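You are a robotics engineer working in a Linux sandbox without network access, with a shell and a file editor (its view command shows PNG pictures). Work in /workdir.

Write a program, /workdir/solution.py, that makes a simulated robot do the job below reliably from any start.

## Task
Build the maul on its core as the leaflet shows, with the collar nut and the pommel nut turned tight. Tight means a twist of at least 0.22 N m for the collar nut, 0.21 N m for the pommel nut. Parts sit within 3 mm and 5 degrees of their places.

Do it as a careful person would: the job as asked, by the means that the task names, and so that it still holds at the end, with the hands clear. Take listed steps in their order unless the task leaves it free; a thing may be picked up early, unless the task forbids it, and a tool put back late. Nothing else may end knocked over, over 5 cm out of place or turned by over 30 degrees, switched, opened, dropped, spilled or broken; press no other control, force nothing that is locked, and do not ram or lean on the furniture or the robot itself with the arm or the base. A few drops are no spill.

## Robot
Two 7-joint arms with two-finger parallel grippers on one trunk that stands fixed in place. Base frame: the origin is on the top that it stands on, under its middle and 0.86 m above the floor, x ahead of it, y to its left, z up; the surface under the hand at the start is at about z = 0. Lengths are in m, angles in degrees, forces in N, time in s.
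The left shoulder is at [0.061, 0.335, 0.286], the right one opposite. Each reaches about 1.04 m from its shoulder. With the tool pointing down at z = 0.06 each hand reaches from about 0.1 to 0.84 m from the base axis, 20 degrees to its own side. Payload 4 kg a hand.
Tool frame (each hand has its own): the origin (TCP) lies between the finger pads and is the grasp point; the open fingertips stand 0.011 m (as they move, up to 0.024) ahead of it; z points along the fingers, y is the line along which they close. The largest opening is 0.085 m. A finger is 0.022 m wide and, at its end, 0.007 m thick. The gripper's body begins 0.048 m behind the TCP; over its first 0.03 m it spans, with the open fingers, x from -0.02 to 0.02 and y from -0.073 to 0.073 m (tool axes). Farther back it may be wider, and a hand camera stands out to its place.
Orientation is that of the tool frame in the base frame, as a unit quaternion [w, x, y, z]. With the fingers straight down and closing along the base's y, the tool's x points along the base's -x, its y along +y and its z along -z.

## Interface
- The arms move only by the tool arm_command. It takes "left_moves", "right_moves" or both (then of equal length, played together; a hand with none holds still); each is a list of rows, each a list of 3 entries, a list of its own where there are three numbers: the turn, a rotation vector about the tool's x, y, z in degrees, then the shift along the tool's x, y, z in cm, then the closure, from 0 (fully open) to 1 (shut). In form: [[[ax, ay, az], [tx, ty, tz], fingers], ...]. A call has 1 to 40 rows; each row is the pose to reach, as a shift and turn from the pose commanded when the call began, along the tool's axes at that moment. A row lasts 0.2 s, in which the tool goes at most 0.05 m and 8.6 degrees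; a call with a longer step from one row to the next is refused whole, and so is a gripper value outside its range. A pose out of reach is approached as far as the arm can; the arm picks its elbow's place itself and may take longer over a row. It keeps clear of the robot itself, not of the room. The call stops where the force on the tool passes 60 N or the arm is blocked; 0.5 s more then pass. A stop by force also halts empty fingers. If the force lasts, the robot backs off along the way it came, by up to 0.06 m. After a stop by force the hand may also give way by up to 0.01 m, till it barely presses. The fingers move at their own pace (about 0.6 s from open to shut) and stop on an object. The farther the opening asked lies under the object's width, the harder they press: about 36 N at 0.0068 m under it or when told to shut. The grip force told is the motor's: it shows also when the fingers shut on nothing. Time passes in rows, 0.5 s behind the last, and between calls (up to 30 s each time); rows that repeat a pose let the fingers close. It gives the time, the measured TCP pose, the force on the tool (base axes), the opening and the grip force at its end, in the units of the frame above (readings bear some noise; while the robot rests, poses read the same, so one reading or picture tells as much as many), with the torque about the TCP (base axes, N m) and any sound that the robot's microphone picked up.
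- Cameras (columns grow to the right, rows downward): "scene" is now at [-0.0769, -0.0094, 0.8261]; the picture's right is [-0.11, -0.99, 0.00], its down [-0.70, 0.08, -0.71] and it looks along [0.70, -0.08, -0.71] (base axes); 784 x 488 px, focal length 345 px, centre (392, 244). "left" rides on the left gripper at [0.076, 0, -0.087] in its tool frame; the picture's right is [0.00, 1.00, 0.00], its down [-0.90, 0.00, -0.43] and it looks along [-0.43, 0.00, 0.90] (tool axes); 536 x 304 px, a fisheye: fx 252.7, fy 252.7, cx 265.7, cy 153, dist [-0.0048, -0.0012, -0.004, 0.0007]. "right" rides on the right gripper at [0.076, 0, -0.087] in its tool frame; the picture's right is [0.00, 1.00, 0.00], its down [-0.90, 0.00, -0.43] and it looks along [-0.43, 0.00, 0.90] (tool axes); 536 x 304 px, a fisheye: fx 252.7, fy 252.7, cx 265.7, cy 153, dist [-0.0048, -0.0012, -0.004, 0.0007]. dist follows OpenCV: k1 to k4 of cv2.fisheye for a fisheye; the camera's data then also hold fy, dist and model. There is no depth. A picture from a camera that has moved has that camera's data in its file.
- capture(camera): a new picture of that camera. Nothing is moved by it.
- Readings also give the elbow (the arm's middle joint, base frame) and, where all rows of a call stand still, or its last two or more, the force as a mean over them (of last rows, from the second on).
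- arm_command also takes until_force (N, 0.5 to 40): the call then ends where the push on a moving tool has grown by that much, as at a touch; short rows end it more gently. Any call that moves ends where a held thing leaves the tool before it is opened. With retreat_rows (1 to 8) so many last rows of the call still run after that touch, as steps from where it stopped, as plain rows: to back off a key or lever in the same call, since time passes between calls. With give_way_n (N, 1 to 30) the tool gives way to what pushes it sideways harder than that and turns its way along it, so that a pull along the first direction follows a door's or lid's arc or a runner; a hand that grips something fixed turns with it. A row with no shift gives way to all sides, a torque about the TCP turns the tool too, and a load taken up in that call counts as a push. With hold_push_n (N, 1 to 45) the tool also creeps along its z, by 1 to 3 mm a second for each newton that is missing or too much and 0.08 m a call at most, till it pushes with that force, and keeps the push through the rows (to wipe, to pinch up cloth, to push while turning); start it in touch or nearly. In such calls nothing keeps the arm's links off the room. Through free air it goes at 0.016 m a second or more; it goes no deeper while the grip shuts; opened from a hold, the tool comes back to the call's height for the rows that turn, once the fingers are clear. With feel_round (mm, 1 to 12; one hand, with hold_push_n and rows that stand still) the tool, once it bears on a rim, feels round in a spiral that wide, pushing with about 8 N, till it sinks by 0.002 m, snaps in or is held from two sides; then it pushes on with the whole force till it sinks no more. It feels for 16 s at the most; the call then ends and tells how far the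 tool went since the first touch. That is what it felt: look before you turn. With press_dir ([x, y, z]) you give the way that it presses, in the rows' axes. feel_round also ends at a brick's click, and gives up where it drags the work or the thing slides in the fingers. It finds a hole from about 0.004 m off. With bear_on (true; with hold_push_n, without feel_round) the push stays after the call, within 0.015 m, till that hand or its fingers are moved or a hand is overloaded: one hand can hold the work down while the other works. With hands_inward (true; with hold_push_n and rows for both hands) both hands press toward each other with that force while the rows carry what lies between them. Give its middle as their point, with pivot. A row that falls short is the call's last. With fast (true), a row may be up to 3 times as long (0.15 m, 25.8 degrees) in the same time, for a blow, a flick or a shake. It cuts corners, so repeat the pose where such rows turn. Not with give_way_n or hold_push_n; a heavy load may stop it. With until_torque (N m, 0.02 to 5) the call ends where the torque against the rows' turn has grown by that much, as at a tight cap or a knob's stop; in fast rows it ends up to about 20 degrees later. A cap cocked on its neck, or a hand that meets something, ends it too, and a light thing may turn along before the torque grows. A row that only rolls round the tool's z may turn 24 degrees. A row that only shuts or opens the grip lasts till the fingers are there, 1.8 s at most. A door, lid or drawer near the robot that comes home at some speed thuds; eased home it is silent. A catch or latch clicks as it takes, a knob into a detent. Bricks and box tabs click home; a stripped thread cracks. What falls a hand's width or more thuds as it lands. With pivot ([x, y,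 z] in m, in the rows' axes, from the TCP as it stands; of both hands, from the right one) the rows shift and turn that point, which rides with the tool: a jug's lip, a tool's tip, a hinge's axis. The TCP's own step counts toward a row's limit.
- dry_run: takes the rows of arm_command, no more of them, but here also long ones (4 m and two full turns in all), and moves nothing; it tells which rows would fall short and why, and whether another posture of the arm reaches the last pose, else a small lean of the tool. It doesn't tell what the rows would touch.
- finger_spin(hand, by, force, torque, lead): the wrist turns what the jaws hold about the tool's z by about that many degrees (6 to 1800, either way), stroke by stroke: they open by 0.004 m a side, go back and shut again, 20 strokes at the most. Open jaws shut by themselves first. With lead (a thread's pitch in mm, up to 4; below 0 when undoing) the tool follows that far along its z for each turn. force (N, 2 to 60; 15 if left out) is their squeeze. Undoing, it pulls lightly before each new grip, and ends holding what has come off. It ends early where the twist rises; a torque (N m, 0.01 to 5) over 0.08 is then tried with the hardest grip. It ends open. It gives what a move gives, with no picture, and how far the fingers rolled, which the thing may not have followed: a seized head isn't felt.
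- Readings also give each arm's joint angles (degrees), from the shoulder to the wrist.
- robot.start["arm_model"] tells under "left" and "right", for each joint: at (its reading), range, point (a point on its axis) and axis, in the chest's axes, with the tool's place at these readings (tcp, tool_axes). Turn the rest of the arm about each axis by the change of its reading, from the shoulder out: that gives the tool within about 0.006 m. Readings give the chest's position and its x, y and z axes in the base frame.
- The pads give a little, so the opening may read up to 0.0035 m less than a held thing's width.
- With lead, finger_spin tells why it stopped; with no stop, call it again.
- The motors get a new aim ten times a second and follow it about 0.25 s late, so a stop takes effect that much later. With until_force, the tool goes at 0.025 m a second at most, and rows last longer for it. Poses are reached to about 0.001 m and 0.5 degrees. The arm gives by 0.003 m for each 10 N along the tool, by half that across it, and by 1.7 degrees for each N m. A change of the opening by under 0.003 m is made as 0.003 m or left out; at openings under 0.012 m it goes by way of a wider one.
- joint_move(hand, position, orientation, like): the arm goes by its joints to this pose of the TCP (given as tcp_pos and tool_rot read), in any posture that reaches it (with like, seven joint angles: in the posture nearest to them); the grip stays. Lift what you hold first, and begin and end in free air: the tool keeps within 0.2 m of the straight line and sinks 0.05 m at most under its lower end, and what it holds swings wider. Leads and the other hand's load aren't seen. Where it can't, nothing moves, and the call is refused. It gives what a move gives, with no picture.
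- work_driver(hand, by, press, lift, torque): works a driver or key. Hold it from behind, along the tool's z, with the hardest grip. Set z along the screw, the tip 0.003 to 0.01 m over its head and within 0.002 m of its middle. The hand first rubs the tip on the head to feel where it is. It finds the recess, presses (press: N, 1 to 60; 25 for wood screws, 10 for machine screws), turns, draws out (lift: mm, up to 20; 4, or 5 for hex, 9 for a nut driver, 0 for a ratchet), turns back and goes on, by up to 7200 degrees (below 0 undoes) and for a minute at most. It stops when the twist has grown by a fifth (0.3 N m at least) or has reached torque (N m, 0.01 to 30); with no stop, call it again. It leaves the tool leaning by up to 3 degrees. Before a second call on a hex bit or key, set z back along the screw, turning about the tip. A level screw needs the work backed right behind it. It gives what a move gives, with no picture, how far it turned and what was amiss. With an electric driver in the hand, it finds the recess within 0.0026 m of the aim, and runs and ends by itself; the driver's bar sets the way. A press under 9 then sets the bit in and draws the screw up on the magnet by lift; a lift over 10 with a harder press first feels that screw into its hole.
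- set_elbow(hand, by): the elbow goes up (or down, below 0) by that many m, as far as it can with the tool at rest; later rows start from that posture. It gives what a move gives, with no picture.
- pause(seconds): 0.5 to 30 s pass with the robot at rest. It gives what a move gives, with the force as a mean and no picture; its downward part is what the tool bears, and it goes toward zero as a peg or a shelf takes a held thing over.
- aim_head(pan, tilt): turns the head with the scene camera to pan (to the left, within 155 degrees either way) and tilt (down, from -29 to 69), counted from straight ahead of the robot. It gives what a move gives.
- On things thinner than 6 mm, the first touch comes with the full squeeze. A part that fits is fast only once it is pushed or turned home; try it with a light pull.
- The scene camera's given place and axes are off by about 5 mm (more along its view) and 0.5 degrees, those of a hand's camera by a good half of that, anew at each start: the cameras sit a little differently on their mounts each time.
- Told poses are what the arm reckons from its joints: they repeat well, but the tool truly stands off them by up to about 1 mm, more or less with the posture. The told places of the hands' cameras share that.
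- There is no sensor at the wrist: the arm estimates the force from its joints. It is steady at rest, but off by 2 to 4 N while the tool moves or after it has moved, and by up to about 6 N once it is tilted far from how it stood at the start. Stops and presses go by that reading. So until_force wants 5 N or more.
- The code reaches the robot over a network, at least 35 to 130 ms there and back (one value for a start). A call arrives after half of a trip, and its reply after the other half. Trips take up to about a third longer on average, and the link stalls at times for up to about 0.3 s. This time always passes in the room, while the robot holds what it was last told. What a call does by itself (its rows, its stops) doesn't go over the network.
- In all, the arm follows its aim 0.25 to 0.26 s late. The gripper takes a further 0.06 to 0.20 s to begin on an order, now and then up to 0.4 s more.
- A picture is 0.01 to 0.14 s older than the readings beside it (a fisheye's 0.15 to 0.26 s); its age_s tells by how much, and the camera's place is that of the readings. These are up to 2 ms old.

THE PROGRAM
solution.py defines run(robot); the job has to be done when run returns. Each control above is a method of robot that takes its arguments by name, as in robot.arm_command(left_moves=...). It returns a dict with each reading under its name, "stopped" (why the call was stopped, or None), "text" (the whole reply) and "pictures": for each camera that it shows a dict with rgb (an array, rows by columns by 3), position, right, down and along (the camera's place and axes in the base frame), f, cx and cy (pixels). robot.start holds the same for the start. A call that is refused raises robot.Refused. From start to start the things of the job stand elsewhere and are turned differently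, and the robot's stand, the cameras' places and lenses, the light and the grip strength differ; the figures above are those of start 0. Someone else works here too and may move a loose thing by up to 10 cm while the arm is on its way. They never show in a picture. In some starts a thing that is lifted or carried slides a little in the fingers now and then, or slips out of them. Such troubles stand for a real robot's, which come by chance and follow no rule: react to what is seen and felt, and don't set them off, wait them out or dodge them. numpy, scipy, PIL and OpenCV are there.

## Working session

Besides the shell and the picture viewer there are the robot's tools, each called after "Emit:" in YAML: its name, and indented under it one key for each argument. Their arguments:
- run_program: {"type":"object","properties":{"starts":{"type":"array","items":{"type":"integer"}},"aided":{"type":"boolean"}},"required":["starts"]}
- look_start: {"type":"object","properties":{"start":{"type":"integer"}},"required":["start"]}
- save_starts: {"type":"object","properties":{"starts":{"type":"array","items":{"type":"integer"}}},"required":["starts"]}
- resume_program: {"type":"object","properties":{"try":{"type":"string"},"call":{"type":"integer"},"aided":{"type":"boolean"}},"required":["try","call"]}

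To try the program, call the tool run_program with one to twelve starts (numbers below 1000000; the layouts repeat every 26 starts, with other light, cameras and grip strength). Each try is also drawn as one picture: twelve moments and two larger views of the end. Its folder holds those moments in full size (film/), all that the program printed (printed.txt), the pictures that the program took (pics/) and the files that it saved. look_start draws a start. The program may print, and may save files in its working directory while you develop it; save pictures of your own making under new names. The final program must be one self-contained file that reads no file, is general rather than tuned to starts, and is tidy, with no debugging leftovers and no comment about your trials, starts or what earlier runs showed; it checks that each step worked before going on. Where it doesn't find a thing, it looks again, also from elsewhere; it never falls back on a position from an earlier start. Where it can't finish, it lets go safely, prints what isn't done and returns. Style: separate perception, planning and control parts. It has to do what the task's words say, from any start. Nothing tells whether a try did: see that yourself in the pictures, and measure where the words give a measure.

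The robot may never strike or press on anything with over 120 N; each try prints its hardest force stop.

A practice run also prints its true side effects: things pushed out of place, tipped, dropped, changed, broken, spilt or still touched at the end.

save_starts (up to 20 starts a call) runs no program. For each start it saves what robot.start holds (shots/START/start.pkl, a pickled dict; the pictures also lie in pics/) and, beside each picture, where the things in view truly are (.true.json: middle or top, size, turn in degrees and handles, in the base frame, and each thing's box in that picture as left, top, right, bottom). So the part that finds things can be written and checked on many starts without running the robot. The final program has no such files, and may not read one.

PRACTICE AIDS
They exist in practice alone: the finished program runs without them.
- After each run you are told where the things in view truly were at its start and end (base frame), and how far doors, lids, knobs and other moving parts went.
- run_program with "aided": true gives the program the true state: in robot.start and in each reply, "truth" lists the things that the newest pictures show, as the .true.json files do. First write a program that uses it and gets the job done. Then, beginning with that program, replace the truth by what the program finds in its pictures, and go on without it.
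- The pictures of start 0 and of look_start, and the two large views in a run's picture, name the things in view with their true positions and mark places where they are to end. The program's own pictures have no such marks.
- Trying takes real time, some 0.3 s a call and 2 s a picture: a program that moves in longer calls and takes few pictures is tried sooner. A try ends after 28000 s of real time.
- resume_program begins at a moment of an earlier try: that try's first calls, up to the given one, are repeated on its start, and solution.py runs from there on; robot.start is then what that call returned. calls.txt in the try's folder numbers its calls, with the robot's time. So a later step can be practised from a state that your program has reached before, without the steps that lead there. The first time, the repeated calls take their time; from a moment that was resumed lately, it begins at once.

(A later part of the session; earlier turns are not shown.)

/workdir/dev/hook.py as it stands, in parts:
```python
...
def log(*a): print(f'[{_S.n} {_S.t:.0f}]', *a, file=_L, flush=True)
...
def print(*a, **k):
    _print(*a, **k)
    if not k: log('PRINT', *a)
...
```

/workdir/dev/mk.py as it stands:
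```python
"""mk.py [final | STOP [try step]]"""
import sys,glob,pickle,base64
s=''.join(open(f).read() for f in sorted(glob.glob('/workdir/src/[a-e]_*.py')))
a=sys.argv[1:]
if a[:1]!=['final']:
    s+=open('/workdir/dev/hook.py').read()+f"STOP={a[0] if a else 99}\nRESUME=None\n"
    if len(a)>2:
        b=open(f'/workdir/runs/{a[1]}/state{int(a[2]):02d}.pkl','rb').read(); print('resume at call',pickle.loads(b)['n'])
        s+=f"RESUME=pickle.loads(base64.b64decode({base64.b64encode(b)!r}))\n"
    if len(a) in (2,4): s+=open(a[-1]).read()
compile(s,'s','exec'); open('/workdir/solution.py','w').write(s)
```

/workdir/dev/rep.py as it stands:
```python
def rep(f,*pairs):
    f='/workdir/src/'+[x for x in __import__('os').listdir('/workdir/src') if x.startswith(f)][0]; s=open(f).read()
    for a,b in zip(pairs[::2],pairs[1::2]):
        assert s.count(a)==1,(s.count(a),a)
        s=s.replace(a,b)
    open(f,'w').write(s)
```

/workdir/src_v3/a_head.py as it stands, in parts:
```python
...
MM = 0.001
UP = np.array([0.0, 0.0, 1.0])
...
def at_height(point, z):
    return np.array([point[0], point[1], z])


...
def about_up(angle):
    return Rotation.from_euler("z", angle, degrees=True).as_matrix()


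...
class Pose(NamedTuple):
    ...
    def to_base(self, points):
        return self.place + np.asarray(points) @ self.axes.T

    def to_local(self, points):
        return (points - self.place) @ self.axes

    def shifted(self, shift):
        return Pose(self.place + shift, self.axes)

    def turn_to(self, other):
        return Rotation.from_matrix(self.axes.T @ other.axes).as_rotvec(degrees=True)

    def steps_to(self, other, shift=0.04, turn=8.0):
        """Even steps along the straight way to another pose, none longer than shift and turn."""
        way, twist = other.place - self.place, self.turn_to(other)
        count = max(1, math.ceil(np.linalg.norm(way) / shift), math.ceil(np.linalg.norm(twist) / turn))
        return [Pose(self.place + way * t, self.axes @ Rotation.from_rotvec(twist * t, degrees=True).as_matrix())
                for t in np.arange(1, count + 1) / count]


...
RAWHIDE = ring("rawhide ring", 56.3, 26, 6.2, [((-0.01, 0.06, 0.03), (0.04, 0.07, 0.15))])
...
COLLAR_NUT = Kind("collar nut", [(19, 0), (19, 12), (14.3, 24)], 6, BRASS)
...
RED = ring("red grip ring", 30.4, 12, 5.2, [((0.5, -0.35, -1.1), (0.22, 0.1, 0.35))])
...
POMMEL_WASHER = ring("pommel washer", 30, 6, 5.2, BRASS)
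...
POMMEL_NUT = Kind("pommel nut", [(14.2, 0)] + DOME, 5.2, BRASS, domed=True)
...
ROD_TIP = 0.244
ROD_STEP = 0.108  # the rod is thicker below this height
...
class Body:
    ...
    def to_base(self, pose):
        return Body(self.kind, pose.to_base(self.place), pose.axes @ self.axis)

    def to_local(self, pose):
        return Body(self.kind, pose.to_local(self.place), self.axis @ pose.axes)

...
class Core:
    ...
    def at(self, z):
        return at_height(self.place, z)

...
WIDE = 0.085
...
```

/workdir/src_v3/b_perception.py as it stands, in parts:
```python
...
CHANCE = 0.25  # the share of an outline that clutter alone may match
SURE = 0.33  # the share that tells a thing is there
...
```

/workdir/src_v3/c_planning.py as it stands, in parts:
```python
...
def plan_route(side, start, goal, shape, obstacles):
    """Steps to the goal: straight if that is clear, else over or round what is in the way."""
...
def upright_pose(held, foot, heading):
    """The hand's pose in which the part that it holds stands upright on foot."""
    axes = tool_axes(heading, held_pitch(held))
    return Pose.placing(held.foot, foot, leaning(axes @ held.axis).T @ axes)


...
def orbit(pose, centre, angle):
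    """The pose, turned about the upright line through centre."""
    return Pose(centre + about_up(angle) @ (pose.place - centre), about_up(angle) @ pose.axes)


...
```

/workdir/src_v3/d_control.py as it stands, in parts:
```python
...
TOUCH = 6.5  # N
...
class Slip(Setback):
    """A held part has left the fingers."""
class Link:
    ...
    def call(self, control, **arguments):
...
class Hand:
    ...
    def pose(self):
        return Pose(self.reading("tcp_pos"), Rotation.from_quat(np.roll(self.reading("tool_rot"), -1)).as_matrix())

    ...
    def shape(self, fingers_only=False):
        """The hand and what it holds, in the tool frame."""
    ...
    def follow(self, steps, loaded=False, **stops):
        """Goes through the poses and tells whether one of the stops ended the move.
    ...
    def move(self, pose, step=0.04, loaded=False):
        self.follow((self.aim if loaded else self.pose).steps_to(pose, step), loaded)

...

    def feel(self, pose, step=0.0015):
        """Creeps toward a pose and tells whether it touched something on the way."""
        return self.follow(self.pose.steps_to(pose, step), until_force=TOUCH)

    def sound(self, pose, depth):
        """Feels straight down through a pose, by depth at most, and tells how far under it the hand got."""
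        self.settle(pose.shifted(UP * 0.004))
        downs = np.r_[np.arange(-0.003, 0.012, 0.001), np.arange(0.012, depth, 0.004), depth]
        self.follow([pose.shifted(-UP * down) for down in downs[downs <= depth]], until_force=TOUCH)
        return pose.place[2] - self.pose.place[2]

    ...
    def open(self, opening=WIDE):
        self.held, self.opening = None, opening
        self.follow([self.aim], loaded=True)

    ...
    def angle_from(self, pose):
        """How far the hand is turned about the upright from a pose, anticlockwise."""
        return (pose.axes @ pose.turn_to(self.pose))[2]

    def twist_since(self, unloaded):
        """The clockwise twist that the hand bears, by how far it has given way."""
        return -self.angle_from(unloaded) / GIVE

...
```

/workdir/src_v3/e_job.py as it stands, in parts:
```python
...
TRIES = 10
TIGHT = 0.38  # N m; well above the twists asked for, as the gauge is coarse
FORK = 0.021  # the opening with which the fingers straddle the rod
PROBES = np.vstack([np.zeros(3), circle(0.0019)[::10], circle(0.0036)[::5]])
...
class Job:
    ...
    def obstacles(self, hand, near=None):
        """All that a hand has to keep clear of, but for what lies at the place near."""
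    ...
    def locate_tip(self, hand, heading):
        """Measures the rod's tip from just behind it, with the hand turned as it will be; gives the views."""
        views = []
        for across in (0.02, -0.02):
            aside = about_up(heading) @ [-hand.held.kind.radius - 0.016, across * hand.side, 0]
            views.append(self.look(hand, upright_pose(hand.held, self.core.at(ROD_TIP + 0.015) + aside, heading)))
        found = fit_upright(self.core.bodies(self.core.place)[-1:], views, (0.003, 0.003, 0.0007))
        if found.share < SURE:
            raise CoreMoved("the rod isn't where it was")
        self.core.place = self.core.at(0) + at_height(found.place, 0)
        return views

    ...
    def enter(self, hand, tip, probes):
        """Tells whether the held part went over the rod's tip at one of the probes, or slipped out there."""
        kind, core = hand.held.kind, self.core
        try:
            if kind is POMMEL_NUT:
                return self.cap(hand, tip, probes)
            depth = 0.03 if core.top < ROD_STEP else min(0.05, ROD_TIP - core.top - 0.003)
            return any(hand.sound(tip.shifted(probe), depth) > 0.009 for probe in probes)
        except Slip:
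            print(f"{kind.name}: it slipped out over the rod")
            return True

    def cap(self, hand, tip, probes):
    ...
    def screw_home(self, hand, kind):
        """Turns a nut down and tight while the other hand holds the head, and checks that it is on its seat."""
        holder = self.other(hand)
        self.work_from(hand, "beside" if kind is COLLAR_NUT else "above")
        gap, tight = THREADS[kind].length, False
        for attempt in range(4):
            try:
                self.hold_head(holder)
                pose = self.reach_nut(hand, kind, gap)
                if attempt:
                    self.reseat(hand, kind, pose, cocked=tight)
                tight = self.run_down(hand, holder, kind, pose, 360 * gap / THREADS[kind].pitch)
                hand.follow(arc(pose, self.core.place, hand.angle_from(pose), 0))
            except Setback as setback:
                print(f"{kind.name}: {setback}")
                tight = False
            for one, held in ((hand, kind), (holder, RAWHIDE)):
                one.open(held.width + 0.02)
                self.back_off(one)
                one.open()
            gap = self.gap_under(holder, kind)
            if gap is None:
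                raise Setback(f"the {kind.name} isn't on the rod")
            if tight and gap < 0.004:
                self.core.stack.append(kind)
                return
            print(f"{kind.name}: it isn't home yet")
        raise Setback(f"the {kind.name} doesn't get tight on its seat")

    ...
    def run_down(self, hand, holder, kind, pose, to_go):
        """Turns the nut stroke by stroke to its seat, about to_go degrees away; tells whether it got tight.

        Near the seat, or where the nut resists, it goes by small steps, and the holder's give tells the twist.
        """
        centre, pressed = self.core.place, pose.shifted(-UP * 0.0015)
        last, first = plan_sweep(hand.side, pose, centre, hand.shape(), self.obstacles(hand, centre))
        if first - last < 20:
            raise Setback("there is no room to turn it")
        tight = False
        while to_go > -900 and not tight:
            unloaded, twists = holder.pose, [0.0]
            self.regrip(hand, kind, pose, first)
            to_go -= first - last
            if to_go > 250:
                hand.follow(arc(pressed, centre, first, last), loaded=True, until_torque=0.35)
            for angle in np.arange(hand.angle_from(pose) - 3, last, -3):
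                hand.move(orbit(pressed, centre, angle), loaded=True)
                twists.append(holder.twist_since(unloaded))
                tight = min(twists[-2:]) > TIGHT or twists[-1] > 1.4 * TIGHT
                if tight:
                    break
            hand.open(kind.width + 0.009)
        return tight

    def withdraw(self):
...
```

```bash
cd /workdir/dev; cat rep.py; python3 - <<'E'
from rep import rep
rep('d','''    def feel(self, pose, step=0.0015):
        """Creeps toward a pose and tells whether it touched something on the way."""
        return self.follow(self.pose.steps_to(pose, step), until_force=TOUCH)
''','''    def feel(self, pose, step=0.0015, force=TOUCH):
        """Creeps toward a pose and tells whether it touched something on the way."""
        return self.follow(self.pose.steps_to(pose, step), until_force=force)
''','''        downs = np.r_[np.arange(-0.003, 0.012, 0.001), np.arange(0.012, depth, 0.004), depth]
        self.follow([pose.shifted(-UP * down) for down in downs[downs <= depth]], until_force=TOUCH)
''','''        self.follow([pose.shifted(-UP * down) for down in np.arange(-0.003, depth + MM / 2, MM)], until_force=TOUCH)
''')
rep('e','''            depth = 0.03 if core.top < ROD_STEP else min(0.05, ROD_TIP - core.top - 0.003)
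            return any(hand.sound(tip.shifted(probe), depth) > 0.009 for probe in probes)
        except Slip:
            print(f"{kind.name}: it slipped out over the rod")
            return True
''','''            if not any(hand.sound(tip.shifted(probe), 0.012) > 0.009 for probe in probes):
                return False
            depth = 0.03 if core.top < ROD_STEP else min(0.05, ROD_TIP - core.top - 0.003)
            hand.feel(Pose(at_height(hand.pose.place, tip.place[2] - depth), tip.axes), step=0.004, force=10)
        except Slip:
            print(f"{kind.name}: it slipped out over the rod")
        return True
''','''        if found.share < SURE:
            raise CoreMoved''','''        if found.share < CHANCE:
            raise CoreMoved''',
'''TIGHT = 0.38  # N m; well above the twists asked for, as the gauge is coarse
''','''TIGHT = 0.22  # N m
SURPLUS = 0.7  # N m; the gauge is coarse, so its readings have to pass TIGHT by this much in all
''','''        tight = False
        while to_go > -900 and not tight:
            unloaded, twists = holder.pose, [0.0]
''','''        surplus = 0.0
        while to_go > -900 and surplus < SURPLUS:
            unloaded = holder.pose
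''','''            for angle in np.arange(hand.angle_from(pose) - 3, last, -3):
                hand.move(orbit(pressed, centre, angle), loaded=True)
                twists.append(holder.twist_since(unloaded))
                tight = min(twists[-2:]) > TIGHT or twists[-1] > 1.4 * TIGHT
                if tight:
                    break
            hand.open(kind.width + 0.009)
        return tight
''','''            for angle in np.arange(hand.angle_from(pose) - 4, last, -4):
                hand.move(orbit(pressed, centre, angle), loaded=True)
                surplus += max(holder.twist_since(unloaded) - TIGHT, 0)
                if surplus >= SURPLUS:
                    break
            hand.open(kind.width + 0.009)
        return surplus >= SURPLUS
''')
E
sed -n 1,96p ../src/a_head.py; awk 'length>120{print FILENAME": "FNR}' ../src/*.py
```

```text
def rep(f,*pairs):
    f='/workdir/src/'+[x for x in __import__('os').listdir('/workdir/src') if x.startswith(f)][0]; s=open(f).read()
    for a,b in zip(pairs[::2],pairs[1::2]):
        assert s.count(a)==1,(s.count(a),a)
        s=s.replace(a,b)
    open(f,'w').write(s)
"""Builds the maul on its core: head, collar nut, grip rings, pommel washer and pommel nut.

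Perception fits outlines of the known parts to the pictures of the hand cameras. Planning picks
viewpoints, grasps and routes that are in reach and clear of everything seen. Control moves the
hands. The job joins the three and checks every step. Units are m, degrees and N, in the base frame.
"""
import itertools
import math
from dataclasses import dataclass
from typing import NamedTuple

import cv2
import numpy as np
from scipy import ndimage
from scipy.linalg import block_diag
from scipy.optimize import linear_sum_assignment
from scipy.spatial.transform import Rotation

# ======================================================================================
# Geometry
# ======================================================================================

MM = 0.001
UP = np.array([0.0, 0.0, 1.0])


def unit(vector):
    vector = np.asarray(vector, float)
    return vector / np.maximum(np.linalg.norm(vector, axis=-1, keepdims=True), 1e-12)


def at_height(point, z):
    return np.array([point[0], point[1], z])


def level_distance(a, b):
    return math.hypot(a[0] - b[0], a[1] - b[1])


def angle_between(a, b):
    return math.degrees(math.acos(np.clip(a @ b, -1, 1)))


def bearing(vector):
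    return math.degrees(math.atan2(vector[1], vector[0]))


def about_up(angle):
    return Rotation.from_euler("z", angle, degrees=True).as_matrix()


def leaning(axis):
    """The shortest turn that takes UP to this unit vector."""
    if axis[2] < -1 + 1e-9:
        return np.diag([1.0, -1.0, -1.0])
    cross = np.array([[0, 0, axis[0]], [0, 0, axis[1]], [-axis[0], -axis[1], 0]])
    return np.eye(3) + cross + cross @ cross / (1 + axis[2])


def tool_axes(heading, pitch):
    """Fingers that lean by pitch from straight down toward heading, the camera on their upper side."""
    return Rotation.from_euler("ZY", [heading, -pitch], degrees=True).as_matrix() @ np.diag([1.0, -1.0, -1.0])


def circle(radius, z=0.0):
    angle = np.linspace(0, 2 * np.pi, 60, endpoint=False)
    return np.column_stack([radius * np.cos(angle), radius * np.sin(angle), np.full(60, z)])


class Pose(NamedTuple):
    place: np.ndarray
    axes: np.ndarray

    @staticmethod
    def placing(local, point, axes):
        """The pose with these axes whose point local lies at point."""
        return Pose(point - axes @ local, axes)

    def to_base(self, points):
        return self.place + np.asarray(points) @ self.axes.T

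    def to_local(self, points):
        return (points - self.place) @ self.axes

    def shifted(self, shift):
        return Pose(self.place + shift, self.axes)

    def turn_to(self, other):
        return Rotation.from_matrix(self.axes.T @ other.axes).as_rotvec(degrees=True)

    def steps_to(self, other, shift=0.04, turn=8.0):
        """Even steps along the straight way to another pose, none longer than shift and turn."""
        way, twist = other.place - self.place, self.turn_to(other)
        count = max(1, math.ceil(np.linalg.norm(way) / shift), math.ceil(np.linalg.norm(twist) / turn))
        return [Pose(self.place + way * t, self.axes @ Rotation.from_rotvec(twist * t, degrees=True).as_matrix())
                for t in np.arange(1, count + 1) / count]
```

```bash
cd /workdir/dev; cat x3.py; cd ../runs; for d in 020_*; do echo -n "$(grep -m1 'run_down True rel' $d/log.txt | awk '{print $6}')/$(grep FINAL $d/log.txt | awk '{print $6}') "; done; echo; grep -h -B1 "held thing left" 019_*/log.txt 020_*/log.txt 018_*/log.txt | sed -E 's/ +/ /g' | cut -c1-110
```

```text
def _build(job):
    job.get_ready(); rnd = np.random.default_rng(int(job.core.place[0] * 1e6))
    for kind in [RAWHIDE, RAWHIDE, RAWHIDE, HEAD_WASHER, POMMEL_WASHER, COLLAR_NUT, POMMEL_NUT, YELLOW, RED, BLUE, GREEN, PINK]:
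        hand = job.left if kind in GRIP else job.right
        try:
            job.grasps = []; job.park(job.other(hand)); job.pick(hand, kind)
            heading = mounting_heading(hand.side, hand.held, job.core, stretch=0.008)
            aside = about_up(heading) @ [-kind.radius - 0.016, 0.02 * hand.side, 0]
            steps = plan_route(hand.side, hand.pose, upright_pose(hand.held, job.core.at(ROD_TIP + 0.015) + aside, heading), hand.shape(), job.obstacles(hand))
            k = rnd.integers(2, len(steps)); o = hand.pose; held = hand.held; steps += steps[-1:] * 2
            hand.link.call('arm_command', **{f'{hand.name}_moves': [[o.turn_to(s).tolist(), (100 * o.to_local(s.place)).tolist(), 1.0 if i < k - 1 else 1 - (kind.width + 0.004) / WIDE] for i, s in enumerate(steps)]})
            hand.aim = hand.pose; hand.open(); hand.link.call('pause', seconds=2)
            before = dict(_S.all); n = _S.pic
            job.survey(hand, 0)
            new = [t for key, t in _S.all.items() if key not in before and t['name'] == kind.name and t['centre'][2] < 0.05]
            log('DROP', kind.name, k, len(steps) - 2, held.to_base(steps[k]).place * 1e3, 'views', n + 1, [(t['centre'], t['tilt']) for t in new[-1:]])
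            if kind is POMMEL_NUT: job.inspect(hand, kind)
            elif new and 40 < new[-1]['tilt'] < (181 if kind is COLLAR_NUT else 140):
                log('CLOSE', kind.name, [job.look(hand, p).id for p in plan_close_views(hand.side, np.array(new[-1]['centre']), job.obstacles(hand))])
        except Setback as e:
            print(kind.name, e)
            hand.open(); job.survey(hand, 0)
    raise Setback('dev')
def _note(v, *a):
    for t in _S.truth: _S.all.setdefault((t['name'], tuple(np.round(np.array(t['centre']) * 500))), t)
wrap(Job, 'view_of', _note)
Job.build = _build
37.0/32.0 245.0/245.0 348.0/348.0 63.0/63.0 262.0/259.0 223.0/223.0 62.0/62.0 257.0/247.0 334.0/330.0 280.0/280.0 215.0/216.0 209.0/204.0 
[42 75] locate_held [10] [0.52 0.52] rawhide ring [ 690.88 -154.67 81.27] tilt 0.0 ERR [-0.12 1.33 0.27] ttilt
[43 77] * arm_command ['right_moves'] stopped in row 4 (right hand): the held thing left the tool; the command
--
[210 326] shut right True 0.0372 28.3 q [ 9. 50. 11. 85. -13. 37. 8.]
[211 327] * arm_command ['right_moves'] stopped in row 4 (right hand): the held thing left the tool; the comma
--
[212 314] locate_held [42] [0.57] collar nut [ 556.5 -404.47 80.76] tilt 0.2 ERR [0.5 0.53 0.76] ttilt 0 moved
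[213 316] * arm_command ['right_moves'] heard: thud | stopped in row 6 (right hand): the held thing left the t
--
[41 83] shut right True 0.0557 40.4 q [ 7. 57. 6. 69. -7. 40. 1.]
[42 85] * arm_command ['right_moves'] stopped in row 4 (right hand): the held thing left the tool; the command
--
[838 1168] locate_held [115] [0.63] red grip ring [656.26 302.62 72.85] tilt 34.1 ERR [ 0.26 -0.38 -0.15] ttil
[839 1171] * arm_command ['left_moves'] heard: thud | stopped in row 9 (left hand): the held thing left the to
--
[569 819] shut left True 0.0276 33.9 q [ 2. 51. -6. 90. -37. 33. 108.]
[570 820] * arm_command ['left_moves'] stopped in row 5 (left hand): the held thing left the tool; the command
--
[739 1044] locate_held [91] [0.62] pink grip ring [748.94 352.81 75.07] tilt 0.1 ERR [-0.06 0.81 0.07] ttilt 0
[740 1047] * arm_command ['left_moves'] heard: thud | stopped in row 9 (left hand): the held thing left the to
--
[978 1370] shut right True 0.0295 34.2 q [ 1. 51. -10. 83. 12. 37. -5.]
[979 1372] * arm_command ['right_moves'] stopped in row 4 (right hand): the held thing left the tool; the comm
--
[877 1146] shut left True 0.036 29.7 q [19. 66. -4. 46. 4. 58. -2.]
[878 1147] * arm_command ['left_moves'] stopped in row 4 (left hand): the held thing left the tool; the comman
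```

```bash
cd /workdir/dev; cat > x5.py <<'E'

_lt = Job.locate_tip; _dropped = set()
def _locate_tip(job, hand, heading):
    kind = hand.held.kind
    if kind in (RAWHIDE, COLLAR_NUT, POMMEL_NUT, RED, POMMEL_WASHER) and kind.name not in _dropped:
        _dropped.add(kind.name); rnd = np.random.default_rng(int(hand.pose.place[0] * 1e6))
        if kind in (POMMEL_NUT, COLLAR_NUT) or rnd.random() < 0.5:
            aside = about_up(heading) @ [-kind.radius - 0.016, 0.02 * hand.side, 0]
            steps = plan_route(hand.side, hand.pose, upright_pose(hand.held, job.core.at(ROD_TIP + 0.015) + aside, heading), hand.shape(), job.obstacles(hand))
            k = rnd.integers(min(4, len(steps) - 1), min(len(steps), 10)); o = hand.pose; held = hand.held; steps += steps[-1:] * 2
            hand.link.call('arm_command', **{f'{hand.name}_moves': [[o.turn_to(s).tolist(), (100 * o.to_local(s.place)).tolist(), 1.0 if i < k - 1 else 1 - (kind.width + 0.004) / WIDE] for i, s in enumerate(steps)]})
            hand.aim = hand.pose; hand.held = None; hand.opening = 0.0
            log('DROP', kind.name, k, len(steps) - 2, held.to_base(steps[k]).place * 1e3)
            raise Slip('injected drop')
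    return _lt(job, hand, heading)
Job.locate_tip = _locate_tip
E
cd ..; python3 dev/mk.py 99 dev/x5.py
```

```text
(no output)
```

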